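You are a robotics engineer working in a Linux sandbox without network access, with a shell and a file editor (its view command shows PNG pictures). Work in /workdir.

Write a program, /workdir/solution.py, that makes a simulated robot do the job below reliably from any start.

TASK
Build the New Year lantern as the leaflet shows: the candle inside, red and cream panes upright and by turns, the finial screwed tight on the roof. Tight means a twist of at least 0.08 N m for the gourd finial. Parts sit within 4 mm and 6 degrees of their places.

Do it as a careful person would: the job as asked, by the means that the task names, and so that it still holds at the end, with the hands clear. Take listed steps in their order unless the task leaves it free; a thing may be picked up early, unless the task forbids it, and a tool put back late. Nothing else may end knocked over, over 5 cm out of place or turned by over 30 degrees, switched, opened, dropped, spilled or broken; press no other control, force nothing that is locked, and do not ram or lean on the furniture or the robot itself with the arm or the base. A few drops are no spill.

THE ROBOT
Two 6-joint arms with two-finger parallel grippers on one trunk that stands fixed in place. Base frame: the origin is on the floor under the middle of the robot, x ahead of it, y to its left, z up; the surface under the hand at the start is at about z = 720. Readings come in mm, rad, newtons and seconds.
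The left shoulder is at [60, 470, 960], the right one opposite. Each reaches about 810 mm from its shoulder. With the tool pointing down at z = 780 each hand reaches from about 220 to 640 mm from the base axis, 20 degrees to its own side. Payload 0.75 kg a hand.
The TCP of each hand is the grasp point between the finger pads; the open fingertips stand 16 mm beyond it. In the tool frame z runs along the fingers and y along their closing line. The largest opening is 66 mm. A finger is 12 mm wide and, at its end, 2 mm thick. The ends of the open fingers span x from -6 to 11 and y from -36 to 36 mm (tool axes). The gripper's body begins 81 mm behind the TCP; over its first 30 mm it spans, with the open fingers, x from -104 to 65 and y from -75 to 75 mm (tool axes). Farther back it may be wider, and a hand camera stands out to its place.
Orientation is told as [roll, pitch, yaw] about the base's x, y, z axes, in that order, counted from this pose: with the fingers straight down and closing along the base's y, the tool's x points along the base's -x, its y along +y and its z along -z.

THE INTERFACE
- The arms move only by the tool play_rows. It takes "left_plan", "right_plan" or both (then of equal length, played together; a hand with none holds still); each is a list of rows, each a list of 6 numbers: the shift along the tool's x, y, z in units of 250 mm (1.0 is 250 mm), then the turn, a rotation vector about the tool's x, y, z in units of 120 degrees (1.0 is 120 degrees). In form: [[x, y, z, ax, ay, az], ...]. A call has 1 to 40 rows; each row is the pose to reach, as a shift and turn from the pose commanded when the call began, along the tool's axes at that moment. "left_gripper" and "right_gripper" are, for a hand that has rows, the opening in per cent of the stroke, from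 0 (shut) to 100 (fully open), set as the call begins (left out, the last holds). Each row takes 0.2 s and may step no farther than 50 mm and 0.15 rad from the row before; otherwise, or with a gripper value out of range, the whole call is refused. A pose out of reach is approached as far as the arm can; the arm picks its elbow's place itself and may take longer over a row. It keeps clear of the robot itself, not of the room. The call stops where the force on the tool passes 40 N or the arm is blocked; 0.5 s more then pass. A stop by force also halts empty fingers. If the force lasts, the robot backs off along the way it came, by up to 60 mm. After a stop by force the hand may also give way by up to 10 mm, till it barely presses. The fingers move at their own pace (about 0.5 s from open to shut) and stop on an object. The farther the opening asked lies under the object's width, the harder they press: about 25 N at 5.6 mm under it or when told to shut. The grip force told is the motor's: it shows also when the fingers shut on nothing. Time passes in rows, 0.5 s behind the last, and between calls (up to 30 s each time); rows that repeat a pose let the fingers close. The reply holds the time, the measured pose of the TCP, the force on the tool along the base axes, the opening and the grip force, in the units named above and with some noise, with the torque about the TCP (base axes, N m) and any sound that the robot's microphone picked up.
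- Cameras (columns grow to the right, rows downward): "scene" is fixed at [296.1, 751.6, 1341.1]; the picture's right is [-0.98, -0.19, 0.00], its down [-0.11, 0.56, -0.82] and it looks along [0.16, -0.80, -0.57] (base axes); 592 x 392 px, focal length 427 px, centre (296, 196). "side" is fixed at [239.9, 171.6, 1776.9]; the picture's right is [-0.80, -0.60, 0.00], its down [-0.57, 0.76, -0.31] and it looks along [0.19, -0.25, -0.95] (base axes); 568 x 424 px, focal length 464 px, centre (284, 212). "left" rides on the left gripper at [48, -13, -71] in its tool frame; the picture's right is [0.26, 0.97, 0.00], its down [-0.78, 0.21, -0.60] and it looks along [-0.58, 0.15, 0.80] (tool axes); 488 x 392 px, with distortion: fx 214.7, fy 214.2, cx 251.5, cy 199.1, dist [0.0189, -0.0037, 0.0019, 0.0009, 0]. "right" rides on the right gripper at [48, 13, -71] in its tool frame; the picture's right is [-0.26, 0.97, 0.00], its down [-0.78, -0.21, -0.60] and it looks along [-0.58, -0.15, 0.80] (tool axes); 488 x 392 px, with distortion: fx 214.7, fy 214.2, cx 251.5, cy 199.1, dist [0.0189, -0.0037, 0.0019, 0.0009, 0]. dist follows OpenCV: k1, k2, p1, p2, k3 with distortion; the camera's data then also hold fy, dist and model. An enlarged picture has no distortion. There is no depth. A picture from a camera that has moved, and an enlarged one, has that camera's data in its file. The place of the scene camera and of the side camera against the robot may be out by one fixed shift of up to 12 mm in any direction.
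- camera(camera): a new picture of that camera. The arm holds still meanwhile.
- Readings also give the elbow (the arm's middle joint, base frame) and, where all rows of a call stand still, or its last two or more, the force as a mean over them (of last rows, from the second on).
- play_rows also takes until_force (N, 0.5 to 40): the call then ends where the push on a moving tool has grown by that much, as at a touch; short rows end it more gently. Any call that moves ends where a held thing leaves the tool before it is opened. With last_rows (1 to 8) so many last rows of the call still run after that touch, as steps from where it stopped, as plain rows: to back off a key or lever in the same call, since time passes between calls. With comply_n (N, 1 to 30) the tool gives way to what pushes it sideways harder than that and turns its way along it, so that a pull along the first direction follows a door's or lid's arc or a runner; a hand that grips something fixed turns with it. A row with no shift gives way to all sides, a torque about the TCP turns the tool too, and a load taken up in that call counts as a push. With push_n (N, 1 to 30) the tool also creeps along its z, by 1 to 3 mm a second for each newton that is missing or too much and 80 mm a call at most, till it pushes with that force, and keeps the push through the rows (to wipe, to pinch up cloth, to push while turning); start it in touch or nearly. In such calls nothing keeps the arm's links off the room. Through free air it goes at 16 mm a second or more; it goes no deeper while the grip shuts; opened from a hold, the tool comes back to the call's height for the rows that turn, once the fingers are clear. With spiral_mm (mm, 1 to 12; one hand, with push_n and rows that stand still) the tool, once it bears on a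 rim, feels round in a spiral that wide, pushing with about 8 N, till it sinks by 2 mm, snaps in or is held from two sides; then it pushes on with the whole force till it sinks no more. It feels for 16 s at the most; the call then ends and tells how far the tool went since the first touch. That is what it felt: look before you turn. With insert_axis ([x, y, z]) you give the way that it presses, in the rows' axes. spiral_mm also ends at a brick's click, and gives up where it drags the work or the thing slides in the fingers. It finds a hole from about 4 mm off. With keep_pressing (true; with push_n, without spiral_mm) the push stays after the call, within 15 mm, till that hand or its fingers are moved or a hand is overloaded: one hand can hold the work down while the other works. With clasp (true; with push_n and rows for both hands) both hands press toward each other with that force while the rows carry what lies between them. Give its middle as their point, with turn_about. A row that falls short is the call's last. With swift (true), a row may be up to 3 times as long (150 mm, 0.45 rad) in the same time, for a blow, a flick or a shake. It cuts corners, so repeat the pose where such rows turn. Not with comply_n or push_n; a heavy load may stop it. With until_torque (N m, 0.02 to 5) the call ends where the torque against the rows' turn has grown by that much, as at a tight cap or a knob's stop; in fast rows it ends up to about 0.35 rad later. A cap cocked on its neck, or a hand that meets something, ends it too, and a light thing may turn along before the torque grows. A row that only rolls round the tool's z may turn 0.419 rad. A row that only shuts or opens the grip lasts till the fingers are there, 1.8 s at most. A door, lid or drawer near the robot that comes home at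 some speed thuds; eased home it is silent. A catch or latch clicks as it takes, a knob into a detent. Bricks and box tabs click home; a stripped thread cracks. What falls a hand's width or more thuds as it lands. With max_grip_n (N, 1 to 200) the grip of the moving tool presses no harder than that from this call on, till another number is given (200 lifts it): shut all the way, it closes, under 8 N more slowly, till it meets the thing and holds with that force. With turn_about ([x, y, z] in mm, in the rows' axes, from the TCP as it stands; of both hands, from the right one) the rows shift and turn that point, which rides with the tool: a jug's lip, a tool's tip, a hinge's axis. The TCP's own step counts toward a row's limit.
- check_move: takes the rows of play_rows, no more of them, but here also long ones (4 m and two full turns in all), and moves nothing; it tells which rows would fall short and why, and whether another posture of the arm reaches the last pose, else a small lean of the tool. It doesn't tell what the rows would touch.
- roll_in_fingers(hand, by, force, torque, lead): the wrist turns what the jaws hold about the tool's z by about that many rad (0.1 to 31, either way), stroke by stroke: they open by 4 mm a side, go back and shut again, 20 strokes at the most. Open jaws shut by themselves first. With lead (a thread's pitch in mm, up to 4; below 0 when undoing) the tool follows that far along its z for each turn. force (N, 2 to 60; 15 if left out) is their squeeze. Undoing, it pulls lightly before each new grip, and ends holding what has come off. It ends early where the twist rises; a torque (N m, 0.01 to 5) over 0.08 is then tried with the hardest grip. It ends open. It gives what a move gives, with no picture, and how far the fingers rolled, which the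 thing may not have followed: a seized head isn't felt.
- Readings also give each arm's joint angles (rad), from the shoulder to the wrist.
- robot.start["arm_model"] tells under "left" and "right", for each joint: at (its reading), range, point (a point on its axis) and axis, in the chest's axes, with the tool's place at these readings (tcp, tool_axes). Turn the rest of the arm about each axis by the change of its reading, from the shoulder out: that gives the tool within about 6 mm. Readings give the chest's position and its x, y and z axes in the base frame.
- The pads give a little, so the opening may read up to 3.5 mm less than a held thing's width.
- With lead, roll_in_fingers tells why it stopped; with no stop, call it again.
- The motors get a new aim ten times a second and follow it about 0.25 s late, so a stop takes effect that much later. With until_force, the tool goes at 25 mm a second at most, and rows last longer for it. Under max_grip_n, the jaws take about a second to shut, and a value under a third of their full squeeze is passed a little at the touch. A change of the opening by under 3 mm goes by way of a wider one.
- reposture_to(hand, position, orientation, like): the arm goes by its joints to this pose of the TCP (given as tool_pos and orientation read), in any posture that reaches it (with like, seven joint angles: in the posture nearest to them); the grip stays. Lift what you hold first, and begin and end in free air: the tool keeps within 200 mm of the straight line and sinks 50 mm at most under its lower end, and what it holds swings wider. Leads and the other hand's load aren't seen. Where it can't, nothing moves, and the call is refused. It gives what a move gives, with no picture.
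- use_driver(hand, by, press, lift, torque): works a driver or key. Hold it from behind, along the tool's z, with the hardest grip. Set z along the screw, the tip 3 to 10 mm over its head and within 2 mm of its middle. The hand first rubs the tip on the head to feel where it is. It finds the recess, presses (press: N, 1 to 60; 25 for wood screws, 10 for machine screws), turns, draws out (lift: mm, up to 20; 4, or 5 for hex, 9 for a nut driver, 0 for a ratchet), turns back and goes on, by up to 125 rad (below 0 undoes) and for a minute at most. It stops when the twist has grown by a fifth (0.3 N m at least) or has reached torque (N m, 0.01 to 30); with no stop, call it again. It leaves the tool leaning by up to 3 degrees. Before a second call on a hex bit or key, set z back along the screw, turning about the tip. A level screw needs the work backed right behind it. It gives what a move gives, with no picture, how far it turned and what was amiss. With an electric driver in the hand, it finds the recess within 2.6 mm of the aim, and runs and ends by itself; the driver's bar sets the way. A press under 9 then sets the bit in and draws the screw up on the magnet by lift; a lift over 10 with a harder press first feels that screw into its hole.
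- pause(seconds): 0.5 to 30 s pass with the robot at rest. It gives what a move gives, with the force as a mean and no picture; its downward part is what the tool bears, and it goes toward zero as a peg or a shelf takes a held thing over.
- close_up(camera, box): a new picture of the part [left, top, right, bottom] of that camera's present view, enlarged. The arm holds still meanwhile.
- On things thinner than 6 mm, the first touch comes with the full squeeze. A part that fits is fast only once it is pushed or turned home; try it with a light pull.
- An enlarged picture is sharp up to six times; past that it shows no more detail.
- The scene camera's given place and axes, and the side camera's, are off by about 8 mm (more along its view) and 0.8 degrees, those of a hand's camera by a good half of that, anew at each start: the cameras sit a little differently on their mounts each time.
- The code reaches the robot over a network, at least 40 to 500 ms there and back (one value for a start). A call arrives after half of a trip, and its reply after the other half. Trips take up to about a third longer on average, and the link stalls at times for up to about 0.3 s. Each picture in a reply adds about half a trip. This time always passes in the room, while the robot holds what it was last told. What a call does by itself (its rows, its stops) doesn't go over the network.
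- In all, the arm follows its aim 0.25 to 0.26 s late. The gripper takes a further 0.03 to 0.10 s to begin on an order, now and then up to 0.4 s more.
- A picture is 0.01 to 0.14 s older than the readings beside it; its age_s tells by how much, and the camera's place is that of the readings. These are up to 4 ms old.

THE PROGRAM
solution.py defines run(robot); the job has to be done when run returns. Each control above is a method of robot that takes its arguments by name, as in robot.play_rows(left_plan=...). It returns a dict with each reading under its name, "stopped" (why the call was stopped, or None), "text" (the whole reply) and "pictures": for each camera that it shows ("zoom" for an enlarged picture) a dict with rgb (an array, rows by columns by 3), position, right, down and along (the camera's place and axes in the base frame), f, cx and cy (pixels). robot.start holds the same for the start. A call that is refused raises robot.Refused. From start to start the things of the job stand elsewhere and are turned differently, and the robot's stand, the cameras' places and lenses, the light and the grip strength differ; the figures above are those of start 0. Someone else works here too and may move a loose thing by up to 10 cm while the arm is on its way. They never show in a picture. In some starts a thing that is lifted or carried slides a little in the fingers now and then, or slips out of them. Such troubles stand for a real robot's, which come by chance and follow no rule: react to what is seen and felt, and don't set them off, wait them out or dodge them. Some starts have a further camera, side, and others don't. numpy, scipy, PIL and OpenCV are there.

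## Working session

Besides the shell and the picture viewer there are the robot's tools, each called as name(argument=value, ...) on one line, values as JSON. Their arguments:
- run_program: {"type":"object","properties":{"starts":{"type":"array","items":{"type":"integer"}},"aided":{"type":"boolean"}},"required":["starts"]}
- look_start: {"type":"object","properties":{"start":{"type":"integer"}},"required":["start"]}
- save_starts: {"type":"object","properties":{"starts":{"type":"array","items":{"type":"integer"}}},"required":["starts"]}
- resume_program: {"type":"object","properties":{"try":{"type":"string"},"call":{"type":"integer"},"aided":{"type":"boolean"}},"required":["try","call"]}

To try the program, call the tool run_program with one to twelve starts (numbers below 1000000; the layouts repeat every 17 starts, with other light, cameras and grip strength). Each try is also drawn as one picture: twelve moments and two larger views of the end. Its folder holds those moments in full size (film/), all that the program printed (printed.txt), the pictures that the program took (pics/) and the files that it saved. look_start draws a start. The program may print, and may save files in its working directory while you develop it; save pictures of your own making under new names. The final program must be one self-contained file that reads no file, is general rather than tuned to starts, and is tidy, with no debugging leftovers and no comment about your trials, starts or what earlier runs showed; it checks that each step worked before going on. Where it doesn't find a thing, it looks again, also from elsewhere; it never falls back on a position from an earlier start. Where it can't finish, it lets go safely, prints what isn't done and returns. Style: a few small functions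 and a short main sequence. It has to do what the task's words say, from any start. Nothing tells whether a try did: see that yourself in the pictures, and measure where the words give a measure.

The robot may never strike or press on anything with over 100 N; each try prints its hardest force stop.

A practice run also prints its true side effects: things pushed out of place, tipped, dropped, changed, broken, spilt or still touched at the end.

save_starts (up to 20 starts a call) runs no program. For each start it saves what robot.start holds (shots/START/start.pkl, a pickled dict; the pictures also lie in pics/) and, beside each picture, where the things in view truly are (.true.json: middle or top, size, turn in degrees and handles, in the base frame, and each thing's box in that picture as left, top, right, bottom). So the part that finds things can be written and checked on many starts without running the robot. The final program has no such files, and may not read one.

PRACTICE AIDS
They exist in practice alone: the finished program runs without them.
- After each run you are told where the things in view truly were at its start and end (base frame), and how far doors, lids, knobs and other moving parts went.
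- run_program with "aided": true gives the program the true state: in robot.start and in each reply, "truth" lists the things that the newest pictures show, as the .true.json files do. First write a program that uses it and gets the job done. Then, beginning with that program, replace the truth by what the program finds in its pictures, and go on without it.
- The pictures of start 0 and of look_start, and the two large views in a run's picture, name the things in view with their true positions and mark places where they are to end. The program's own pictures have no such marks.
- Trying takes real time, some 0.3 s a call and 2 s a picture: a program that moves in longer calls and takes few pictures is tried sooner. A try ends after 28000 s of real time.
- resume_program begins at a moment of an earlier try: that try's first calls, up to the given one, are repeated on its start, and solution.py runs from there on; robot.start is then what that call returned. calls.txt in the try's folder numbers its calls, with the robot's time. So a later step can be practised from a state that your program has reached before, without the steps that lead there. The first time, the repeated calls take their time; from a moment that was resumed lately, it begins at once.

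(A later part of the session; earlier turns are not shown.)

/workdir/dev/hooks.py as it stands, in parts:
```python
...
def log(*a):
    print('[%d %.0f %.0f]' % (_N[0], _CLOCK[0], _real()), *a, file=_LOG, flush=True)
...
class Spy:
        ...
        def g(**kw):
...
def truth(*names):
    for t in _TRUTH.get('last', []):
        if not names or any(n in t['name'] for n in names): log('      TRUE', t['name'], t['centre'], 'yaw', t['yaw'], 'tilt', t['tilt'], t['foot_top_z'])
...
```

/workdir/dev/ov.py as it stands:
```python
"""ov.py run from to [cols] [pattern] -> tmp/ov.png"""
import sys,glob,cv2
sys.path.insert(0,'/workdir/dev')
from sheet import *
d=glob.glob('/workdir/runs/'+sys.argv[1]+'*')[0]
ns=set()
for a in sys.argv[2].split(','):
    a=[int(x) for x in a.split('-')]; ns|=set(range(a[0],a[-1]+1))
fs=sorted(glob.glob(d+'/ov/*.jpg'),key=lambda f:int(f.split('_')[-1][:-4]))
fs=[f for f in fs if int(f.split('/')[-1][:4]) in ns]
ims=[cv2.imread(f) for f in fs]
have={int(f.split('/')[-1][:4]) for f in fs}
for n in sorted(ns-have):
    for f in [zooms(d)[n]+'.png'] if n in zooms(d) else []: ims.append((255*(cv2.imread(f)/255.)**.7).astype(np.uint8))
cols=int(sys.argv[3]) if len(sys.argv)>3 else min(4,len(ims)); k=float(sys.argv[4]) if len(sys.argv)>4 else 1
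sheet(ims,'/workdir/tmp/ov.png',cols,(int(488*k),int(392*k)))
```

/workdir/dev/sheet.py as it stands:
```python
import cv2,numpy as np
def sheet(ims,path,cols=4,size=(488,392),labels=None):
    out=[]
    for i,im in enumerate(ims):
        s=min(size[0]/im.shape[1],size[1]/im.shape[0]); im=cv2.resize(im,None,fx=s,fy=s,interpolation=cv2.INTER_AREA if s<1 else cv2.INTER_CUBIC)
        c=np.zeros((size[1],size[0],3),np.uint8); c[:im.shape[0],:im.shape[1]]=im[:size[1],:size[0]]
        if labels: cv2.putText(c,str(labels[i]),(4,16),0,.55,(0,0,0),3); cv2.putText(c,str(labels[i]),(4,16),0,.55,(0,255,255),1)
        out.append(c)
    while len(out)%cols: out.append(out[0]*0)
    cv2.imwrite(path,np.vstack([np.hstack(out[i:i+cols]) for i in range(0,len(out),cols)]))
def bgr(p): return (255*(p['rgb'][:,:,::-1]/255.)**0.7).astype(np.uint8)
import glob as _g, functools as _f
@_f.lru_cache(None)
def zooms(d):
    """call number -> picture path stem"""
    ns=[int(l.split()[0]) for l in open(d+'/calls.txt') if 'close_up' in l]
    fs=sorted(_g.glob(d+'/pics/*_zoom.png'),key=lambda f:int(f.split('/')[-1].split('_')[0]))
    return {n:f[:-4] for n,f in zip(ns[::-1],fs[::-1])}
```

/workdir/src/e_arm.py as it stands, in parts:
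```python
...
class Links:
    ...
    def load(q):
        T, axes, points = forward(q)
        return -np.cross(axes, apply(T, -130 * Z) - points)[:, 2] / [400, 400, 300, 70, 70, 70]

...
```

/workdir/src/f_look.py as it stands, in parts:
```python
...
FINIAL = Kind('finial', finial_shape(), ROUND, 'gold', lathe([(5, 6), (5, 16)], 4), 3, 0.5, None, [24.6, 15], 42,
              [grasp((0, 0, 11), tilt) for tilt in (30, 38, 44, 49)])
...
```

```bash
cd /workdir && awk '/STEP put_finial/,/STEP withdraw/' runs/023_start0/log.txt | grep -v 'measure\|AUDIT' | cut -c1-190 | head -120
```

```text
[538 932 1588] STEP put_finial
[539 937 1592]   travel l [ 191.  139. 1091.] err [-0.1  0.8 -1.5] [-0.2 -0.3 -0. ] q [-1.2  -0.32  1.96 -0.01  0.61 -0.07] cpu 0.1
[539 937 1592] TAKE finial16 at [457.7  -70.63 721.16] cost 0.70
[539 937 1592]   plan r tilt 0 z 10 q [0.78 1.23 0.75 0.   1.16 0.53] goal [290.32 -71.91 953.94] [1.04 0.56 1.16 0.   1.42 0.  ]
[540 945 1601]   travel r [458. -71. 794.] err [-0.4 -1.1  0.9] [0.2 0.1 0.1] q [ 0.77  1.14  0.75 -0.02  1.28  0.43] cpu 0.2
[542 948 1606]      move r 9 by [   8.   76.   29.   -9. -118.   10.] miss [ 0.4  6.4 -3.1  0.1  0.4  2.4]
[543 948 1607]    steer r finial16 True before [ 0.6 -0.   2.8] [0.1 0.2 0.1] after [ 0.8 -0.3  2.1] [0.  0.3 0.1]
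[544 950 1609]      move r 2 by [ 0. -4.  1. -2. -1. -1.] miss [-0.3  2.8  2.8 -0.8 -2.4  2.1]
[545 952 1611]      move r 2 by [ 0. -3. -3.  1.  2. -2.] miss [-0.2  0.8  5.6 -0.3 -6.7  0.1]
[546 952 1612]    steer r finial16 True before [ 0.5 -0.5  1.9] [ 0. -0.  0.] after [ 0.5 -0.5  1.9] [-0. -0.  0.]
[546 952 1612]   steered True
[547 954 1615]   grip r 0 width 24.1 force 25.3 moved [ 0.3 -0.  -0.2] [ 0.1  0.  -0. ]
[548 957 1620]      move r 8 by [  0. -80.  -1.   0.  81.  -1.] miss [-0.4  4.  -1.5  1.6 -0.6  1.6]
[549 957 1622]   lifted finial16 True pad in thing [-1.88 -3.34  8.54] lean 2.4
[550 964 1636]   travel r [290. -72. 991.] err [ 0.9  0.8 -1.1] [-0.1  0.  -0.1] q [ 1.04  0.57  1.09 -0.02  1.55 -0.1 ] cpu 1.3
[553 967 1643]      move r 3 by [ -4.  -1.  42.   3. -50.  -9.] miss [ 2.6  0.4 -5.6  0.   2.2 -1.8]
[555 967 1647]    steer r roof15 True before [-0.5  1.4  1.5] [ 0.1 -0.1  0.3] after [-0.5  1.4  1.5] [ 0.  -0.   0.2]
[556 970 1650]      move r 2 by [-2. -2.  8. -0. -5.  2.] miss [ 1.8  1.2 -5.1  0.5  3.2  5.8]
[557 971 1653]      move r 2 by [-2. -1.  5. -1. -3. -6.] miss [1.3 0.7 0.3 1.8 5.4 5.2]
[558 972 1655]      move r 2 by [-1. -1. -0. -2. -5. -5.] miss [ 1.1 -0.4 -1.4  0.6  0.   5.1]
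[562 972 1663]    steer r roof15 True before [-0.4  0.6  0.6] [ 0.1 -0.  -0.2] after [1.6 4.  0.1] [-1.5  1.1 -0.4]
[563 976 1667]      move r 3 by [  1. -40.  63.  -4. -55.  -6.] miss [ 1.8  2.9 -1.1 -2.1  1.6  2.8]
[565 976 1670]    steer r roof15 True before [-0.3  0.1 -1. ] [-0.2 -0.  -0. ] after [-0.4  0.1 -1. ] [-0.2  0.1  0.1]
[565 976 1670]   steered True
[566 980 1677]      move r 6 by [ -1.   3.  27.   1. -33.   1.] miss [-1.1 -0.5 -4.3  3.2  6.8 -0.5]
[567 982 1687]     roll 2.80 q6 -0.103 -> 2.690 lag 10.0 torque [0.29, -0.15, 0.02] force [-0.2, 0.0, -1.6] w 22.2 grip 24.9
[568 983 1692]   grip r 36 width 36.3 force 0.0 moved [-0.3 -0.2  0.1] [-0.1 -0.1  0.4]
[570 983 1697] FINIAL on roof [ 0.02 -0.07 75.83] lean 1.1 hand [-3.96  3.45 95.15] roof [ 0.4 -0.8 -0. ] [ -0.2  -0.  120.6] base yaw 90.0
[570 983 1697]       TRUE lantern base [291.0, -78.0, 739.0] yaw -31.0 tilt 0 [720.0, 758.0]
[570 983 1697]       TRUE lantern roof [291.0, -79.0, 918.0] yaw -31.0 tilt 0 [877.0, 958.0]
[571 988 1703]     roll -5.40 q6 2.699 -> -2.686 lag -12.0 torque [0.0, -0.1, 0.06] force [1.4, 3.0, -1.0] w 36.3 grip 0.0
[572 990 1705]      move r 2 by [ -1.  29. -47.  -1.  33.  -1.] miss [-0.1 -8.6  4.9  0.7  0.5 -4.9]
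[573 991 1707]      move r 2 by [ 0.  9. -5. -1. -0.  5.] miss [ 0.7 -0.6 -2.4 -0.   2.5  0.9]
[574 992 1708]     roll 0.04 q6 -2.686 -> -2.653 lag 6.4 torque [0.29, -0.11, 0.03] force [-3.7, -5.3, -3.6] w 36.3 grip 0.0
[575 994 1712]   grip r 0 width 23.7 force 24.7 moved [ 0.5 -0.3 -0.1] [0.1 0.1 0.3]
[576 997 1726]     roll 5.35 q6 -2.649 -> 2.691 lag 10.7 torque [-0.29, 0.13, 0.02] force [5.6, 8.1, 1.6] w 23.7 grip 25.5
[577 999 1731]   grip r 36 width 35.5 force 0.1 moved [-0.1  0.  -0. ] [0.  0.1 0.5]
[579 999 1737] FINIAL on roof [-0.13 -0.04 74.49] lean 1.5 hand [-0.23  0.26 96.49] roof [ 0.6 -0.6  0. ] [ -0.1  -0.1 119.9] base yaw 90.5
[579 999 1737]       TRUE lantern base [291.0, -78.0, 739.0] yaw -31.0 tilt 0 [720.0, 758.0]
[579 999 1737]       TRUE lantern roof [291.0, -78.0, 918.0] yaw -31.0 tilt 0 [877.0, 958.0]
[580 1004 1742]     roll -5.40 q6 2.700 -> -2.686 lag -11.6 torque [0.05, 0.01, -0.02] force [-1.6, -2.1, -2.6] w 35.5 grip 0.1
[581 1005 1744]      move r 2 by [ 0.  3.  3. -0. -8.  0.] miss [ 0.8  0.5 -1.6  2.   3.9 -4.4]
[582 1006 1745]     roll 0.04 q6 -2.690 -> -2.650 lag 4.5 torque [-0.23, 0.05, 0.03] force [2.7, 3.8, 0.4] w 35.5 grip 0.0
[583 1008 1748]   grip r 0 width 24.1 force 25.1 moved [-0.  -0.4 -0. ] [ 0.1 -0.   0.1]
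[584 1013 1768]     roll 5.35 q6 -2.649 -> 2.697 lag 5.8 torque [0.25, -0.13, 0.07] force [-3.6, -6.3, 0.4] w 24.1 grip 25.0
[585 1015 1773]   grip r 36 width 35.9 force 0.0 moved [ 0.2 -0.2 -0. ] [0.1 0.1 0.2]
[587 1015 1777] FINIAL on roof [-0.25 -0.08 73.56] lean 1.7 hand [-0.19  0.86 94.81] roof [ 0.7 -0.3  0. ] [ -0.1  -0.1 118.8] base yaw 89.7
[587 1015 1777]       TRUE lantern base [291.0, -78.0, 739.0] yaw -31.0 tilt 0 [720.0, 758.0]
[587 1015 1777]       TRUE lantern roof [291.0, -78.0, 918.0] yaw -33.0 tilt 0 [877.0, 958.0]
[588 1020 1781]     roll -5.40 q6 2.701 -> -2.688 lag -10.0 torque [-0.26, 0.07, 0.04] force [3.3, 5.5, 1.1] w 35.9 grip 0.1
[589 1021 1783]      move r 2 by [ 0.  3.  3.  0. -4.  0.] miss [ 0.1 -2.7  3.8 -0.8  2.7 -2.8]
[590 1023 1784]      move r 2 by [-0.  3. -4.  1. -3.  3.] miss [ 1.  -1.7  0.4 -0.7  0.6 -1.9]
[591 1024 1785]     roll 0.04 q6 -2.689 -> -2.651 lag 3.5 torque [0.26, -0.09, 0.0] force [-3.9, -4.8, -4.1] w 35.9 grip 0.0
[592 1025 1789]   grip r 0 width 23.3 force 24.8 moved [ 0.1 -0.2 -0.2] [ 0.1 -0.   0.1]
[593 1029 1804]     roll 5.35 q6 -2.650 -> 2.693 lag 9.8 torque [0.23, -0.04, 0.02] force [-1.7, -3.7, 0.0] w 23.3 grip 25.2
[594 1031 1808]   grip r 36 width 36.3 force 0.1 moved [ 0.2 -0.1 -0.1] [0.  0.1 0.6]
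[596 1031 1814] FINIAL on roof [-0.31 -0.08 72.65] lean 1.8 hand [-0.22  1.16 94.67] roof [ 0.8 -0.3  0. ] [ -0.1  -0.1 119.1] base yaw 90.6
[596 1031 1814]       TRUE lantern base [291.0, -78.0, 739.0] yaw -31.0 tilt 0 [720.0, 758.0]
[596 1031 1814]       TRUE lantern roof [292.0, -78.0, 918.0] yaw -32.0 tilt 0 [877.0, 958.0]
[597 1036 1818]     roll -5.40 q6 2.703 -> -2.688 lag -11.7 torque [-0.2, 0.08, 0.0] force [1.8, 2.9, 1.9] w 36.3 grip 0.2
[598 1037 1821]      move r 2 by [-1.  3.  6.  1. -6. -1.] miss [ 1.1  1.7 -2.3 -2.2  2.6 -2.6]
[599 1038 1822]     roll 0.04 q6 -2.692 -> -2.660 lag 9.8 torque [-0.25, 0.06, 0.04] force [2.4, 5.0, 0.9] w 36.3 grip 0.1
[600 1040 1826]   grip r 0 width 22.6 force 25.2 moved [-0.2  0.2 -0.1] [ 0.1 -0.1  0.5]
[601 1044 1840]     roll 5.35 q6 -2.653 -> 2.688 lag 14.9 torque [-0.18, 0.05, 0.02] force [4.8, 7.5, 1.0] w 22.6 grip 24.7
[602 1045 1845]   grip r 36 width 36.6 force 0.0 moved [-0.6 -0.3 -0.2] [ 0.  -0.2  1. ]
[604 1045 1849] FINIAL on roof [-0.35 -0.01 71.81] lean 1.9 hand [ 0.1  -0.37 92.25] roof [ 0.8 -0.3  0. ] [ -0.   -0.1 118.8] base yaw 90.1
[604 1045 1849]       TRUE lantern base [291.0, -78.0, 739.0] yaw -31.0 tilt 0 [720.0, 758.0]
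[604 1045 1849]       TRUE lantern roof [291.0, -79.0, 918.0] yaw -32.0 tilt 0 [877.0, 958.0]
[605 1050 1854]     roll -5.41 q6 2.707 -> -2.687 lag -16.2 torque [-0.23, 0.03, 0.02] force [4.9, 8.8, 2.5] w 36.6 grip 0.1
[606 1051 1855]     roll 0.04 q6 -2.687 -> -2.666 lag 2.3 torque [0.28, -0.09, 0.0] force [-2.9, -5.6, -3.7] w 36.6 grip 0.1
[607 1053 1859]   grip r 0 width 24.1 force 25.4 moved [ 0.  -0.1 -0.1] [ 0.1 -0.   0. ]
[608 1056 1874]     roll 5.37 q6 -2.666 -> 2.687 lag 15.5 torque [-0.17, 0.04, -0.02] force [1.5, 4.1, 0.4] w 24.1 grip 25.2
[609 1058 1879]   grip r 36 width 35.9 force 0.1 moved [ 0.2 -0.2 -0.1] [0.  0.1 0.8]
[611 1058 1884] FINIAL on roof [-0.28  0.16 71.05] lean 1.9 hand [ 0.76  1.15 92.87] roof [ 0.9 -0.2  0. ] [ -0.   -0.  119.5] base yaw 90.0
[611 1058 1884]       TRUE lantern base [291.0, -78.0, 739.0] yaw -31.0 tilt 0 [720.0, 758.0]
[611 1058 1884]       TRUE lantern roof [292.0, -79.0, 918.0] yaw -32.0 tilt 0 [877.0, 958.0]
[612 1063 1889]     roll -5.40 q6 2.701 -> -2.686 lag -12.4 torque [-0.14, 0.03, 0.06] force [2.6, 3.1, 0.3] w 35.9 grip 0.2
[613 1064 1891]      move r 2 by [-3.  1.  8.  3. -8. -4.] miss [-1.1  0.4  5.8  1.9  1.6  0.7]
[614 1066 1892]      move r 2 by [ 1. -0. -6. -2. -2. -1.] miss [ 1.8 -0.7 -4.5 -3.9  3.4 -1.4]
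[615 1067 1893]     roll 0.04 q6 -2.691 -> -2.654 lag 4.5 torque [-0.28, 0.01, 0.03] force [4.2, 7.6, 2.2] w 35.9 grip 0.0
[616 1068 1894]     roll 0.04 q6 -2.654 -> -2.611 lag 1.2 torque [0.19, -0.04, 0.02] force [1.3, 1.8, 0.3] w 35.9 grip 0.0
[617 1069 1895]     roll 0.04 q6 -2.611 -> -2.576 lag 6.1 torque [0.19, 0.0, 0.03] force [1.5, 2.1, -0.4] w 35.9 grip 0.0
[618 1069 1896]     roll 0.04 q6 -2.576 -> -2.535 lag 5.2 torque [0.21, -0.07, 0.0] force [1.5, 1.9, 0.1] w 35.9 grip 0.0
[619 1070 1897]     roll 0.04 q6 -2.535 -> -2.495 lag 5.1 torque [0.19, -0.02, 0.03] force [1.1, 2.9, -1.0] w 35.9 grip 0.2
[620 1072 1900]   grip r 0 width 23.3 force 25.1 moved [0.  0.3 0. ] [-0.1 -0.   0.3]
[621 1079 1928]     roll 5.19 q6 -2.489 -> 2.692 lag 7.1 torque [0.2, -0.15, 0.04] force [-1.5, -2.7, 1.1] w 22.9 grip 24.8
[622 1081 1932]   grip r 36 width 36.3 force 0.1 moved [ 0.1 -0.3 -0.1] [ 0.1 -0.   0.4]
[624 1081 1937] FINIAL on roof [-0.25  0.17 70.2 ] lean 1.9 hand [-0.33 -0.21 91.79] roof [ 0.7 -0.3 -0. ] [ -0.   -0.  119.1] base yaw 90.3
[624 1081 1937]       TRUE lantern base [291.0, -78.0, 739.0] yaw -31.0 tilt 0 [720.0, 758.0]
[624 1081 1937]       TRUE lantern roof [291.0, -78.0, 918.0] yaw -32.0 tilt 0 [877.0, 958.0]
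[625 1086 1940]     roll -5.40 q6 2.699 -> -2.685 lag -15.2 torque [0.11, 0.03, -0.02] force [-2.1, -3.2, -2.3] w 36.3 grip 0.1
[626 1088 1942]      move r 2 by [  1.   1.   9.   3. -11.   1.] miss [ 1.4 -0.4  0.5 -0.7  6.6 -0.4]
[627 1089 1943]      move r 2 by [-1.  0. -0.  1. -7.  0.] miss [ 1.  -1.9  2.  -0.2 -1.5 -0.7]
[628 1090 1944]     roll 0.04 q6 -2.685 -> -2.650 lag 6.0 torque [0.02, 0.06, 0.01] force [-1.3, -2.5, -2.6] w 36.3 grip 0.1
[629 1091 1945]     roll 0.04 q6 -2.650 -> -2.613 lag 9.0 torque [-0.03, -0.12, -0.01] force [0.8, 1.2, -1.5] w 36.3 grip 0.2
[630 1092 1946]     roll 0.04 q6 -2.613 -> -2.566 lag 1.9 torque [-0.07, -0.01, 0.02] force [0.9, 0.7, -1.5] w 36.3 grip 0.0
[631 1093 1947]     roll 0.04 q6 -2.566 -> -2.533 lag 9.0 torque [-0.14, -0.03, 0.01] force [1.0, 1.5, -0.6] w 36.3 grip 0.1
[632 1094 1948]     roll 0.04 q6 -2.533 -> -2.489 lag 4.5 torque [0.22, -0.03, 0.01] force [0.3, 1.4, -1.8] w 36.3 grip 0.1
[633 1095 1951]   grip r 0 width 24.1 force 25.6 moved [-0.8  0.9 -0.3] [-0.2 -0.3  0.4]
[635 1102 1977]     roll 5.18 q6 -2.483 -> 1.061 lag 3.8 torque [0.21, -0.05, -0.03] force [-2.4, -3.5, -0.8] w 24.1 grip 25.1
[636 1102 1979]     roll 0.04 q6 1.061 -> 1.101 lag 4.4 torque [-0.17, 0.24, 0.0] force [2.8, 4.1, 2.2] w 24.1 grip 24.5
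[637 1103 1982]     roll 0.04 q6 1.101 -> 1.135 lag 10.4 torque [-0.17, -0.01, 0.07] force [-0.4, 1.3, 0.4] w 24.1 grip 24.9
[638 1104 1985]     roll 0.04 q6 1.135 -> 1.176 lag 8.6 torque [-0.04, -0.07, 0.04] force [-2.7, -3.3, 0.0] w 24.1 grip 24.9
[639 1105 1988]     roll 0.04 q6 1.176 -> 1.215 lag 10.2 torque [-0.04, 0.12, 0.12] force [3.3, 4.6, 0.7] w 24.1 grip 25.1
[640 1106 1991]     roll 0.04 q6 1.215 -> 1.252 lag 13.5 torque [0.26, -0.07, 0.08] force [-2.3, -3.8, 0.0] w 23.7 grip 24.6
[641 1107 1993]     roll 0.04 q6 1.252 -> 1.300 lag 4.9 torque [0.13, 0.02, 0.06] force [1.1, 0.2, -0.7] w 23.7 grip 25.3
[642 1108 1995]     roll 0.04 q6 1.300 -> 1.334 lag 10.8 torque [0.33, -0.15, 0.13] force [-5.2, -7.4, 0.2] w 23.3 grip 24.8
[643 1109 1998]     roll 0.04 q6 1.334 -> 1.374 lag 10.9 torque [-0.16, 0.18, 0.13] force [4.0, 5.3, 1.6] w 23.3 grip 25.5
[644 1110 2001]     roll 0.04 q6 1.374 -> 1.411 lag 14.3 torque [0.24, -0.11, 0.13] force [-1.7, -5.0, 0.2] w 22.9 grip 25.2
[645 1111 2006]   grip r 36 width 36.3 force 0.0 moved [ 0.1 -0.5 -0.2] [0.1 0.  0.3]
[647 1111 2010] FINIAL on roof [-0.25  0.09 69.74] lean 1.5 hand [-0.64  0.28 91.62] roof [ 0.8 -0.1 -0.1] [  0.   -0.1 119.4] base yaw 90.5
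[647 1111 2010]       TRUE lantern base [291.0, -78.0, 739.0] yaw -31.0 tilt 0 [720.0, 758.0]
[647 1111 2010]       TRUE lantern roof [291.0, -78.0, 918.0] yaw -31.0 tilt 0 [877.0, 958.0]
[648 1114 2012]   grip r 42 width 42.2 force 0.0 moved [ 0.4  0.4 -0.4] [-0.1  0.1  0.2]
[649 1117 2014]      move r 9 by [   0.  -16. -144.   -0.  159.    1.] miss [ 0.  -2.1  1.9  0.4 -0.8 -3.2]
[649 1117 2014] STATE saved 649
[650 1117 2014] STEP withdraw
```

```bash
cd /workdir && cat > dev/fintrack.py <<'E'
"""roof, crown, posts and panes call by call in put_finial"""
import pickle,sys,numpy as np,re
run=sys.argv[1]
L=open(f'runs/{run}/log.txt').read().split('\n')
n0=[int(l[1:].split()[0]) for l in L if 'STEP put_finial' in l][0]
lo,hi=(int(sys.argv[2]),int(sys.argv[3])) if len(sys.argv)>2 else (n0,9999)
marks={}
for l in L:
    if l.startswith('[') and re.match(r'\s*(grip|roll|FINIAL|lifted|steer )',l.split('] ',1)[1]): marks[int(l[1:].split()[0])]=re.sub(r'torque.*w ','w ',re.sub(r'\s+',' ',l.split('] ',1)[1]))[:75]
f=open(f'runs/{run}/truth.pkl','rb'); prev=None
while True:
    try: n,c,t=pickle.load(f)
    except EOFError: break
    b=[x for x in t if 'base' in x['name']]
    if not(lo<=n<=hi) or not b or n not in marks: continue
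    b=b[0]; c0=np.array(b['centre']); g=lambda k:[x for x in t if k in x['name']]
    ang=lambda p:(np.degrees(np.arctan2(*(np.array(p['centre'])-c0)[1::-1]))-b['yaw']+15)%360
    top=' '.join('%s %s y%d t%d'%(k[0],(np.array(x['centre'])-c0)[:2].astype(int).tolist(),(x['yaw']-b['yaw']+30)%60-30,x['tilt']) for k in('crown','roof') for x in g(k))
    line='b %s t%d | %s | posts %s panes %s'%(c0.astype(int).tolist()+[int(b['yaw'])],b['tilt'],top,''.join(str(int(p['tilt'])) for p in sorted(g('post'),key=ang)),[int(p['tilt']*np.sign(np.hypot(*(np.array(p['centre'])-c0)[:2])-60.6)) for p in sorted(g('pane'),key=ang)])
    if line!=prev or 'FINIAL' in marks[n]: print(n,line if line!=prev else '','::',marks[n])
    prev=line
E
python3 dev/fintrack.py 023_start9; python3 dev/fintrack.py 023_start4 470 500;
```

```text
499 b [296, -77, 739, 46] t0 | c [0, 1] y0 t0 r [0, 0] y0 t0 | posts 000000 panes [0, 0, -2, -3, 0, 0] ::  steer r finial16 True before [ 1.2 -0. 2. ] [ 0.1 0.5 -0. ] after [1.2 0.2
510 b [296, -77, 739, 46] t0 | c [0, -1] y-2 t0 r [0, -2] y-2 t1 | posts 101111 panes [0, 0, -2, -3, 0, 0] ::  roll 2.77 q6 -0.075 -> 2.694 lag 10.9 w 23.0 grip 32.2
511 b [296, -77, 739, 46] t0 | c [0, -1] y0 t0 r [0, -1] y0 t0 | posts 000000 panes [0, 0, -2, -3, -1, 0] ::  grip r 36 width 36.3 force 0.1 moved [ 0.1 0.1 -0.2] [-0. 0.1 0.6]
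513  :: FINIAL on roof [-0.02 -0.15 75.34] lean 0.3 hand [-1.05 0.49 96.4 ] roof [ 
517 b [296, -77, 739, 46] t0 | c [0, 0] y0 t0 r [0, 0] y0 t0 | posts 000000 panes [0, 0, -2, -3, 0, 0] ::  grip r 0 width 24.2 force 33.4 moved [ 0.2 0.1 -0.1] [-0. -0. 0.2]
518 b [296, -77, 739, 46] t0 | c [1, 1] y-4 t0 r [1, 0] y-5 t0 | posts 222212 panes [0, 0, -2, -3, 0, 0] ::  roll 5.36 q6 -2.657 -> 2.686 lag 17.0 w 24.2 grip 32.7
519 b [296, -77, 739, 46] t0 | c [0, 0] y0 t0 r [0, 0] y-1 t0 | posts 000000 panes [0, 0, -2, -3, 0, 0] ::  grip r 36 width 35.9 force 0.0 moved [ 0. 0. -0.] [-0. 0. 0.8]
521  :: FINIAL on roof [ 0.05 -0.16 74.56] lean 0.4 hand [ 0.21 -0.47 97.35] roof [
525 b [296, -77, 739, 46] t0 | c [0, 0] y0 t0 r [0, 0] y-2 t0 | posts 000000 panes [0, 0, -2, -3, 0, 0] ::  grip r 0 width 23.4 force 33.1 moved [ 0.1 0.1 -0.3] [-0.1 -0. 0.4]
526 b [296, -77, 739, 46] t0 | c [0, 1] y-5 t0 r [0, 1] y-7 t0 | posts 233333 panes [0, -2, -2, -3, 1, 0] ::  roll 5.34 q6 -2.640 -> 2.685 lag 13.9 w 23.4 grip 33.0
527 b [296, -77, 739, 46] t0 | c [0, 0] y1 t0 r [0, -1] y0 t0 | posts 000000 panes [0, -2, -3, -4, 0, 0] ::  grip r 36 width 36.3 force 0.1 moved [-0.1 0.1 -0.4] [-0.1 -0. 0.9]
529  :: FINIAL on roof [ 0.09 -0.16 73.76] lean 0.3 hand [ 0.2 0.17 95.39] roof [ 0
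533 b [296, -77, 739, 46] t0 | c [0, -1] y0 t0 r [0, -1] y-1 t0 | posts 000000 panes [0, -2, -3, -4, 0, 0] ::  grip r 0 width 22.2 force 33.3 moved [ 0.3 0.4 -0.2] [-0.1 0.1 0.3]
534 b [296, -77, 739, 46] t0 | c [-1, 0] y-5 t0 r [-1, 0] y-7 t0 | posts 333333 panes [0, -2, -3, -4, 1, 1] ::  roll 5.36 q6 -2.660 -> 2.693 lag 14.9 w 22.2 grip 33.3
535 b [296, -78, 739, 46] t0 | c [0, 1] y1 t0 r [0, 1] y1 t0 | posts 000000 panes [0, -3, -4, -4, -4, -2] ::  grip r 36 width 36.3 force 0.0 moved [ 0. 0.1 -0.2] [-0.1 -0. 0.6]
537  :: FINIAL on roof [ 0.1 -0.18 72.9 ] lean 0.4 hand [-0.6 -0.64 94.43] roof [ 0
542 b [296, -78, 739, 46] t0 | c [0, 1] y-6 t0 r [0, 1] y-7 t0 | posts 333433 panes [1, -4, -4, -4, -4, -2] ::  roll 5.34 q6 -2.641 -> 2.691 lag 12.2 w 23.8 grip 32.5
543 b [296, -78, 739, 46] t0 | c [0, 0] y0 t0 r [0, 0] y-1 t0 | posts 000000 panes [0, -4, -4, -4, -4, 1] ::  grip r 36 width 35.9 force 0.1 moved [ 0.2 -0.1 -0.2] [ 0.2 -0. 0.6]
545 b [296, -78, 739, 46] t0 | c [0, 0] y0 t0 r [0, 0] y-1 t0 | posts 000000 panes [0, -4, -4, -4, -4, 0] :: FINIAL on roof [ 0.09 -0.16 72.12] lean 0.4 hand [ 0.75 1.14 94.37] roof [ 
551 b [296, -78, 739, 46] t0 | c [-1, 0] y-6 t0 r [-1, 0] y-7 t0 | posts 323343 panes [0, -4, -4, -4, -4, 0] ::  roll 5.35 q6 -2.650 -> 2.691 lag 12.7 w 23.0 grip 32.9
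552 b [296, -78, 739, 46] t0 | c [0, 1] y1 t0 r [0, 1] y0 t0 | posts 000000 panes [0, -4, -4, -4, -4, 0] ::  grip r 36 width 35.9 force 0.0 moved [ 0.2 0.1 -0.2] [0. 0.1 0.7]
554  :: FINIAL on roof [ 0.05 -0.1 71.23] lean 0.5 hand [-0.41 0.54 92.89] roof [ 0
558 b [296, -78, 739, 46] t0 | c [0, 0] y0 t0 r [0, 0] y0 t0 | posts 000001 panes [0, -4, -4, -4, -4, 0] ::  grip r 0 width 22.2 force 33.3 moved [ 0.4 0.3 -0.3] [-0.1 0.1 0.3]
559 b [296, -78, 739, 46] t0 | c [0, 1] y-6 t0 r [0, 1] y-7 t0 | posts 333433 panes [1, -4, -4, -4, -4, 0] ::  roll 5.35 q6 -2.650 -> 2.688 lag 15.2 w 22.2 grip 32.7
560 b [296, -78, 739, 46] t0 | c [0, 0] y1 t0 r [1, 1] y0 t0 | posts 000000 panes [0, -4, -4, -4, -4, 0] ::  grip r 36 width 36.3 force 0.0 moved [-0.1 0.5 -0.1] [-0.1 -0. 1. ]
562  :: FINIAL on roof [ 0.1 -0.06 70.53] lean 0.7 hand [-0.22 0.18 90.84] roof [ 0
569 b [296, -78, 739, 46] t0 | c [0, 1] y0 t0 r [0, 2] y0 t0 | posts 100000 panes [0, -4, -4, -4, -4, 0] ::  grip r 0 width 23.8 force 32.4 moved [ 0.1 0.3 -0.1] [-0. -0. 0.3]
571 b [296, -78, 739, 46] t0 | c [0, 1] y-6 t0 r [0, 1] y-7 t0 | posts 333333 panes [1, -4, -4, -4, -4, 1] ::  roll 5.21 q6 -2.506 -> 1.083 lag -0.1 w 23.8 grip 33.0
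572 b [296, -78, 739, 46] t0 | c [0, 1] y-7 t0 r [0, 1] y-9 t0 | posts 444444 panes [2, -4, -4, -4, -4, 1] ::  roll 0.04 q6 1.083 -> 1.111 lag 12.0 w 23.8 grip 33.1
573 b [296, -78, 739, 46] t0 | c [0, 1] y-8 t0 r [0, 1] y-10 t0 | posts 455555 panes [2, -4, -4, -4, -4, 2] ::  roll 0.04 q6 1.111 -> 1.147 lag 16.3 w 23.8 grip 33.3
574 b [296, -78, 739, 46] t0 | c [0, 1] y-9 t0 r [0, 1] y-10 t0 | posts 555555 panes [2, -4, -4, -4, -4, 2] ::  roll 0.04 q6 1.147 -> 1.180 lag 22.5 w 23.8 grip 32.9
575 b [296, -78, 739, 46] t0 | c [0, 1] y1 t0 r [0, 1] y-1 t0 | posts 000000 panes [1, -4, -4, -4, -4, 0] ::  grip r 36 width 35.9 force 0.0 moved [-0.8 0.1 -0.1] [-0.1 -0.2 0.9]
577 b [296, -78, 739, 46] t0 | c [0, 1] y1 t0 r [0, 1] y-1 t0 | posts 000000 panes [0, -4, -4, -4, -4, 0] :: FINIAL on roof [ 0.13 0.02 70.13] lean 0.8 hand [ 0.92 -0.53 92.26] roof [ 
473 b [295, -70, 739, -119] t0 | c [0, 0] y0 t0 r [0, -1] y0 t0 | posts 000000 panes [0, 0, 0, 0, 0, 0] ::  steer r finial16 True before [ 1.3 -0.8 2.6] [0.1 0.4 0.2] after [ 1.1 -0.
484 b [295, -70, 739, -119] t0 | c [-2, -4] y-4 t0 r [-2, -3] y-5 t1 | posts 234211 panes [0, -1, -3, 0, 0, 0] ::  roll 2.73 q6 -0.034 -> 2.690 lag 11.9 w 22.4 grip 32.3
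485 b [295, -70, 739, -119] t0 | c [1, 1] y-1 t0 r [1, 1] y-1 t0 | posts 000000 panes [0, -4, -3, 0, 0, 0] ::  grip r 36 width 36.4 force 0.1 moved [ 0.1 -0.2 -0.1] [ 0.1 -0. 0.5]
487  :: FINIAL on roof [ 0.09 0.14 75.9 ] lean 1.4 hand [-2.97 0.25 96.47] roof [ 0
491 b [295, -70, 739, -119] t0 | c [1, 1] y-1 t0 r [1, 1] y-2 t0 | posts 000000 panes [0, -4, -3, 0, 0, 0] ::  grip r 0 width 23.2 force 33.0 moved [ 0.1 0.1 -0.1] [-0. -0. 0.4]
492 b [295, -70, 739, -119] t0 | c [0, 0] y-6 t0 r [0, 1] y-8 t0 | posts 333333 panes [0, -4, -3, 1, 1, 0] ::  roll 5.34 q6 -2.637 -> 2.688 lag 16.1 w 23.2 grip 32.9
493 b [295, -69, 739, -119] t0 | c [0, 0] y-1 t0 r [0, 0] y0 t0 | posts 000000 panes [0, -4, -3, 0, 0, 0] ::  grip r 36 width 36.1 force 0.1 moved [ 0. 0.2 -0.2] [0. 0.1 0.7]
495  :: FINIAL on roof [ 0.01 -0.03 74.78] lean 1.7 hand [ 0.04 -0.74 96.32] roof [
500 b [295, -69, 739, -119] t0 | c [0, -1] y-7 t0 r [0, -1] y-8 t0 | posts 333333 panes [1, -4, -3, -1, 1, 1] ::  roll 5.34 q6 -2.645 -> 2.687 lag 16.7 w 23.8 grip 32.7
```

```bash
cd /workdir && awk '/^\[5(49|5[0-9]|6[0-9]|70) /' runs/023_start0/log.txt | grep -v 'AUDIT\|move r' | cut -c1-200; echo; awk '/^\[4(7[4-9]|8[0-7]) /' runs/023_start4/log.txt | grep -v 'AUDIT\|move r' | cut -c1-200; grep -h -m1 'FINIAL on' runs/023_*/log.txt | cut -c1-120
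```

```text
[549 957 1622]     measure r finial16 score 0.65 amount 106 f 784 moved [0.5 0.9 1.9] [ 1.6 -1.2 -0.1] sd [0.9 1.4 1.7] [2.  1.2 0.7]
[549 957 1622]   lifted finial16 True pad in thing [-1.88 -3.34  8.54] lean 2.4
[550 964 1636]   travel r [290. -72. 991.] err [ 0.9  0.8 -1.1] [-0.1  0.  -0.1] q [ 1.04  0.57  1.09 -0.02  1.55 -0.1 ] cpu 1.3
[551 964 1638]     measure r roof15 score 0.74 amount 125 f 756 moved [ 0. -1.  0.] [-0.  0.  0.] sd [0.7 0.6 0.7] [0.2 0.2 0.2]
[551 964 1638]     measure r finial16 score 0.66 amount 106 f 756 moved [-0.   0.   0.2] [-0.6 -0.  -0.1] sd [1.1 1.8 2.2] [2.7 1.6 1.1]
[552 964 1640]     measure l roof15 score 0.74 amount 1058 f 607 moved [ 0.1 -1.4 -0.5] [-0.   0.1  0.4] sd [1.  0.9 1. ] [0.2 0.2 0.2]
[552 964 1640]     measure l finial16 score 0.75 amount 79 f 607 moved [-0.   1.9 -1. ] [-0.1  0.  -0.1] sd [1.2 2.4 1.2] [0.5 0.5 1. ]
[554 967 1645]     measure r roof15 score 0.71 amount 82 f 856 moved [-0.1  0.   0. ] [-0.  0.  0.] sd [0.3 0.3 0.5] [0.2 0.2 0.2]
[554 967 1645]     measure r finial16 score 0.66 amount 106 f 856 moved [-0.4 -0.4  0.9] [-0.2  0.1  0. ] sd [0.4 0.4 0.7] [0.5 0.5 1. ]
[555 967 1647]     measure l roof15 score 0.75 amount 1019 f 650 moved [-0.5 -0.2 -0.3] [-0.   0.   0.1] sd [0.8 0.4 0.5] [0.1 0.1 0.1]
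[555 967 1647]     measure l finial16 score 0.75 amount 77 f 650 moved [-0.5  1.1  0.3] [-0.  0. -0.] sd [1.2 2.4 1.1] [0.4 0.4 0.9]
[555 967 1647]    steer r roof15 True before [-0.5  1.4  1.5] [ 0.1 -0.1  0.3] after [-0.5  1.4  1.5] [ 0.  -0.   0.2]
[559 972 1657]     measure r roof15 score 0.63 amount 83 f 865 moved [-0.2  0.1 -0. ] [-0. -0. -0.] sd [0.3 0.3 0.5] [0.1 0.1 0.2]
[559 972 1657]     measure r finial16 score 0.23 amount 88 f 865 moved [-0.1  0.1 -0.1] [0.1 0.2 0. ] sd [0.3 0.4 0.7] [0.4 0.4 0.9]
[560 972 1659]     measure l roof15 score 0.75 amount 1008 f 652 moved [-0.4 -0.2 -0.3] [-0.   0.   0.1] sd [0.7 0.4 0.5] [0.1 0.1 0.1]
[560 972 1659]     measure l finial16 score 0.32 amount 75 f 652 moved [-0.1  0.2 -0. ] [ 0. -0.  0.] sd [1.2 2.3 1.1] [0.4 0.4 0.9]
[561 972 1661]     measure l roof15 score 0.75 amount 1009 f 628 moved [-0.3 -0.2 -0.2] [-0.  0.  0.] sd [0.7 0.4 0.5] [0.1 0.1 0.1]
[561 972 1661]     measure l finial16 score 0.76 amount 89 f 628 moved [ 2.1  2.1 -0.8] [-3.1  1.4 -0.1] sd [2.9 5.1 5.1] [6.6 3.9 2.2]
[562 972 1663]     measure r roof15 score 0.75 amount 69 f 807 moved [-0.1 -0.   0.1] [ 0.  0. -0.] sd [0.2 0.2 0.4] [0.1 0.1 0.1]
[562 972 1663]     measure r finial16 score 0.60 amount 88 f 807 moved [-0.   0.2  0.5] [ 1.6 -0.3 -0. ] sd [0.6 0.9 0.8] [1.4 1.  2.2]
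[562 972 1663]    steer r roof15 True before [-0.4  0.6  0.6] [ 0.1 -0.  -0.2] after [1.6 4.  0.1] [-1.5  1.1 -0.4]
[564 976 1668]     measure r roof15 score 0.63 amount 67 f 839 moved [-0.1 -0.1  0.1] [-0. -0.  0.] sd [0.3 0.3 0.4] [0.1 0.1 0.1]
[564 976 1668]     measure r finial16 score 0.55 amount 89 f 839 moved [-0.2 -0.3  0.6] [0.1 0.  0.2] sd [0.4 0.5 0.7] [0.5 0.5 1.7]
[565 976 1670]     measure l roof15 score 0.76 amount 1009 f 660 moved [-0.2 -0.1 -0.2] [-0.  0.  0.] sd [0.7 0.4 0.5] [0.1 0.1 0.1]
[565 976 1670]     measure l finial16 score 0.79 amount 88 f 660 moved [ 0.5 -1.1 -0.5] [-0.1  0.   0.1] sd [1.2 2.4 1.1] [0.4 0.4 1.4]
[565 976 1670]    steer r roof15 True before [-0.3  0.1 -1. ] [-0.2 -0.  -0. ] after [-0.4  0.1 -1. ] [-0.2  0.1  0.1]
[565 976 1670]   steered True
[567 982 1687]     roll 2.80 q6 -0.103 -> 2.690 lag 10.0 torque [0.29, -0.15, 0.02] force [-0.2, 0.0, -1.6] w 22.2 grip 24.9
[568 983 1692]   grip r 36 width 36.3 force 0.0 moved [-0.3 -0.2  0.1] [-0.1 -0.1  0.4]
[569 983 1693]     measure l roof15 score 0.74 amount 942 f 596 moved [-0.3 -0.6 -0.2] [-0.  -0.   0.2] sd [1.  0.8 0.5] [0.1 0.1 2.1]
[569 983 1694]     measure l crown14 score 0.60 amount 176 f 596 moved [-0.4  0.  -0. ] [-0.  -0.  -0.3] sd [0.8 0.6 0.6] [0.1 0.1 1.1]
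[569 983 1694]     measure l finial16 score 0.66 amount 130 f 596 moved [-0.9  1.8  0.5] [0.3 0.2 0. ] sd [1.3 2.4 2.1] [1.1 1.1 1.1]
[570 983 1696]     measure r roof15 score 0.68 amount 167 f 807 moved [-0.4 -0.4  0. ] [ 0.  -0.   0.1] sd [0.7 0.6 0.6] [0.2 0.2 0.2]
[570 983 1697]     measure r finial16 score 0.65 amount 113 f 807 moved [0.4 0.3 0.8] [-1.6  0.2 -0.1] sd [0.4 0.6 0.8] [1.  0.8 1. ]
[570 983 1697] FINIAL on roof [ 0.02 -0.07 75.83] lean 1.1 hand [-3.96  3.45 95.15] roof [ 0.4 -0.8 -0. ] [ -0.2  -0.  120.6] base yaw 90.0
[570 983 1697]       TRUE lantern base [291.0, -78.0, 739.0] yaw -31.0 tilt 0 [720.0, 758.0]
[570 983 1697]       TRUE lantern roof [291.0, -79.0, 918.0] yaw -31.0 tilt 0 [877.0, 958.0]

[474 854 1491]   grip r 0 width 22.7 force 32.7 moved [-0.9  0.2 -1.5] [ 0.  -0.1 -0.1]
[476 857 1498]     measure r finial16 score 0.62 amount 97 f 856 moved [0.5 0.9 0.8] [-0.9 -0.1  0. ] sd [0.6 1.6 1.7] [2.2 0.8 0.7]
[476 857 1498]   lifted finial16 True pad in thing [-1.17 -3.91  9.03] lean 0.9
[477 864 1511]   travel r [294. -72. 992.] err [ 1.2 -0.1 -0.1] [-0.  -0.   0.1] q [ 1.02  0.54  1.14  0.06  1.45 -0.03] cpu 1.2
[478 864 1513]     measure r roof15 score 0.58 amount 122 f 819 moved [ 0.4 -0.  -0. ] [-0.  0.  0.] sd [0.7 0.6 0.7] [0.2 0.2 0.2]
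[478 864 1513]     measure r finial16 score 0.60 amount 99 f 819 moved [0.1 0.  0.5] [ 2.  -1.5  0.3] sd [0.7 2.1 2.2] [2.9 1.  1.1]
[479 864 1516]     measure l roof15 score 0.80 amount 1050 f 603 moved [ 0.3 -1.   1.3] [-0.1  0.1  0.1] sd [1.  1.  0.9] [0.2 0.2 0.2]
[479 864 1516]     measure l finial16 score 0.65 amount 80 f 603 moved [-0.5  1.8 -0.8] [-0.1  0.1 -0.1] sd [1.7 2.1 1.2] [0.5 0.5 1. ]
[481 867 1521]     measure r roof15 score 0.57 amount 90 f 943 moved [ 0.1 -0.1  0. ] [-0.   0.1  0. ] sd [0.3 0.3 0.5] [0.2 0.2 0.2]
[481 867 1521]     measure r finial16 score 0.61 amount 97 f 943 moved [-0.2 -0.6  0.9] [-0.1 -0.3  0.1] sd [0.3 0.5 0.8] [0.5 0.5 1. ]
[482 867 1524]     measure l roof15 score 0.80 amount 1020 f 644 moved [0.1 0.1 0.1] [ 0.  0. -0.] sd [0.5 0.7 0.5] [0.1 0.1 0.1]
[482 867 1524]     measure l finial16 score 0.65 amount 77 f 644 moved [-1.   1.4  0.5] [ 0. -0. -0.] sd [1.7 2.  1.1] [0.4 0.4 0.9]
[482 867 1524]    steer r roof15 True before [ 0.1 -0.3  1.2] [ 0.1 -0.1 -0. ] after [ 0.  -0.5  1. ] [ 0.1 -0.2  0. ]
[482 867 1524]   steered True
[484 873 1544]     roll 2.73 q6 -0.034 -> 2.690 lag 11.9 torque [0.28, -0.08, 0.0] force [-1.1, -3.5, -3.7] w 22.4 grip 32.3
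[485 875 1548]   grip r 36 width 36.4 force 0.1 moved [ 0.1 -0.2 -0.1] [ 0.1 -0.   0.5]
[486 875 1550]     measure l roof15 score 0.77 amount 946 f 593 moved [ 2.1 -0.1 -0. ] [ 0.  -0.  -1.4] sd [0.9 1.  0.5] [0.2 0.1 2.1]
[486 875 1551]     measure l crown14 score 0.65 amount 236 f 593 moved [-0.8  0.1  0.1] [-0.  -0.   0.2] sd [0.9 0.4 0.6] [0.1 0.1 1.1]
[486 875 1551]     measure l finial16 score 0.73 amount 129 f 593 moved [-1.1  1.3  0.3] [ 0.3 -0.1 -0. ] sd [1.9 2.  2.1] [1.1 1.1 1.1]
[487 875 1553]     measure r roof15 score 0.71 amount 155 f 883 moved [-0.1  0.  -0.2] [ 0.1 -0.1 -0. ] sd [0.7 0.7 0.6] [0.2 0.2 0.2]
[487 875 1553]     measure r finial16 score 0.69 amount 115 f 883 moved [0.  0.4 0.7] [-1.9  0.1 -0. ] sd [0.5 0.7 0.9] [0.9 0.9 1.1]
[487 875 1553] FINIAL on roof [ 0.09  0.14 75.9 ] lean 1.4 hand [-2.97  0.25 96.47] roof [ 0.4 -0.4  0.4] [ -0.1   0.  119.1] base yaw 0.1
[487 875 1553]       TRUE lantern base [295.0, -70.0, 739.0] yaw -119.0 tilt 0 [720.0, 758.0]
[487 875 1553]       TRUE lantern roof [296.0, -69.0, 918.0] yaw 60.0 tilt 0 [877.0, 958.0]
[570 983 1697] FINIAL on roof [ 0.02 -0.07 75.83] lean 1.1 hand [-3.96  3.45 95.15] roof [ 0.4 -0.8 -0. ] [ -0.2  -0.  1
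[492 849 1500] FINIAL on roof [-0.14  0.26 75.55] lean 1.9 hand [ 1.73  0.06 95.55] roof [ 0.2 -0.4  0.1] [-0.1 -0.1 60.
[478 949 1576] FINIAL on roof [ 0.25  0.25 75.78] lean 0.9 hand [-0.29  1.1  95.85] roof [ 0.5 -0.3 -0.1] [-0.1  0.1 59.
[512 888 1579] FINIAL on roof [-0.13 -0.13 75.45] lean 0.1 hand [ 1.03 -0.1  96.29] roof [0.  0.  0.3] [ -0.1  -0.2 120.
[516 924 1571] FINIAL on roof [-0.08  0.05 75.49] lean 1.2 hand [ 1.55 -0.69 97.27] roof [-0.1 -0.6  0.4] [-0.2 -0.2 59.
[545 1142 1905] FINIAL on roof [-0.09 -0.09 75.6 ] lean 1.1 hand [-3.74  1.78 96.42] roof [ 0.5 -0.1  0.3] [  0.1  -0.1 
[487 875 1553] FINIAL on roof [ 0.09  0.14 75.9 ] lean 1.4 hand [-2.97  0.25 96.47] roof [ 0.4 -0.4  0.4] [ -0.1   0.  1
[511 974 1592] FINIAL on roof [ 0.13  0.13 75.51] lean 0.4 hand [ 0.48  1.23 96.71] roof [ 0.4 -0.2  0.3] [   0.    -0.2
[513 891 1599] FINIAL on roof [-0.02 -0.15 75.34] lean 0.3 hand [-1.05  0.49 96.4 ] roof [ 0.4 -0.4  0.3] [-0.2 -0.2 59.
```

```bash
cd /workdir && python3 dev/ov.py 023_start0 551-570 4 0.8 && cat dev/x_res.py | head -50
```

```text
def explore(self):
    arm = self.right; robot = self.robot; fin = self.finial
    def note(tag):
        r = arm.reply
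        log(tag, 'stop', r['stopped'], 'q6 %.4f lag %.1f' % (arm.links.read[5], 1e3 * wrap(inverse(inv(arm.shoulder) @ arm.command)[5] - arm.links.read[5])), 'torque', r['right_wrist_torque'], 'force', r['right_ft_force'], 'w', arm.width, 'grip', r['right_finger_force'])
    def see():
        fin.blur(doubt([0.2, 0.2, 1], [0.3, 0.3, 0])); self.roof.blur(doubt([0.5, 0.5, 0.1], [0.1, 0.1, 2])); self.base.blur(doubt([0.5, 0.5, 0], [0, 0, 1]))
        self.look(self.left, fin, self.roof, wide=True); self.look(arm, fin, self.roof)
        log('FINIAL on roof', fin.T[:3, 3], 'lean %.1f' % (lean(fin.T) / DEG), 'hand', apply(inv(self.roof.pose), arm.pose[:3, 3]), 'roof yaw %.1f' % (heading(self.roof.pose[:, 0]) / DEG))
        truth('base', 'roof')
    def centre():
        G = pose(apply(inv(fin.pose), arm.pose[:3, 3]) * [0, 0, 0] + 20 * Z) @ turned(heading((inv(fin.pose) @ arm.pose)[:3, 1]) - np.pi / 2) @ DOWN
        self.settle(arm, fin, G, doubt([0.8, 0.8, 2], 0.7)); log('   centred', six(between(fin.pose @ G, arm.pose)))
    self.observe(self.left, 200); self.persist(self.start_finial, arm, fin)
    arm.held = None; fin.hang(self.roof)
    stops = 0
    for i in range(14):
        if i: arm.grip(22); note('shut')
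        stop = arm.roll(2.7 - arm.links.read[5], until_torque=0.1); note('STROKE %d' % i)
        arm.grip(36)
        if stop: arm.anchor(); note('anchored')
        see(); stops += bool(stop) and fin.T[2, 3] < 70
        arm.roll(-2.7 - arm.links.read[5]); note('back'); centre()
        if stops: break
    dump(self)
    arm.roll(2.0); centre()
    for i in range(8): arm.roll(0.015); note('free')
    for opening in 23, 21.5, 0:
        arm.grip(opening); note('shut')
        for i in range(10): arm.roll(0.02); note('tight %d' % opening)
        see()
        arm.roll(0.3, 0.05); note('more'); see()
        arm.grip(36); see()
    self.let_go(arm, fin); self.travel(arm, self.home(arm)); self.look(self.left, fin, self.roof)
Job.explore = explore

def run(robot):
    job = restore(Spy(robot), '/workdir/runs/011_start0/state_341.pkl')
    for a in job.arms: a.sag, a.play = a.SAG, a.PLAY
    job.things[7].found = False; job.find(job.left, [POST])
    steps(job, ['put_posts', 'put_crown', 'put_roof', 'fetch_finial', 'explore'])
```

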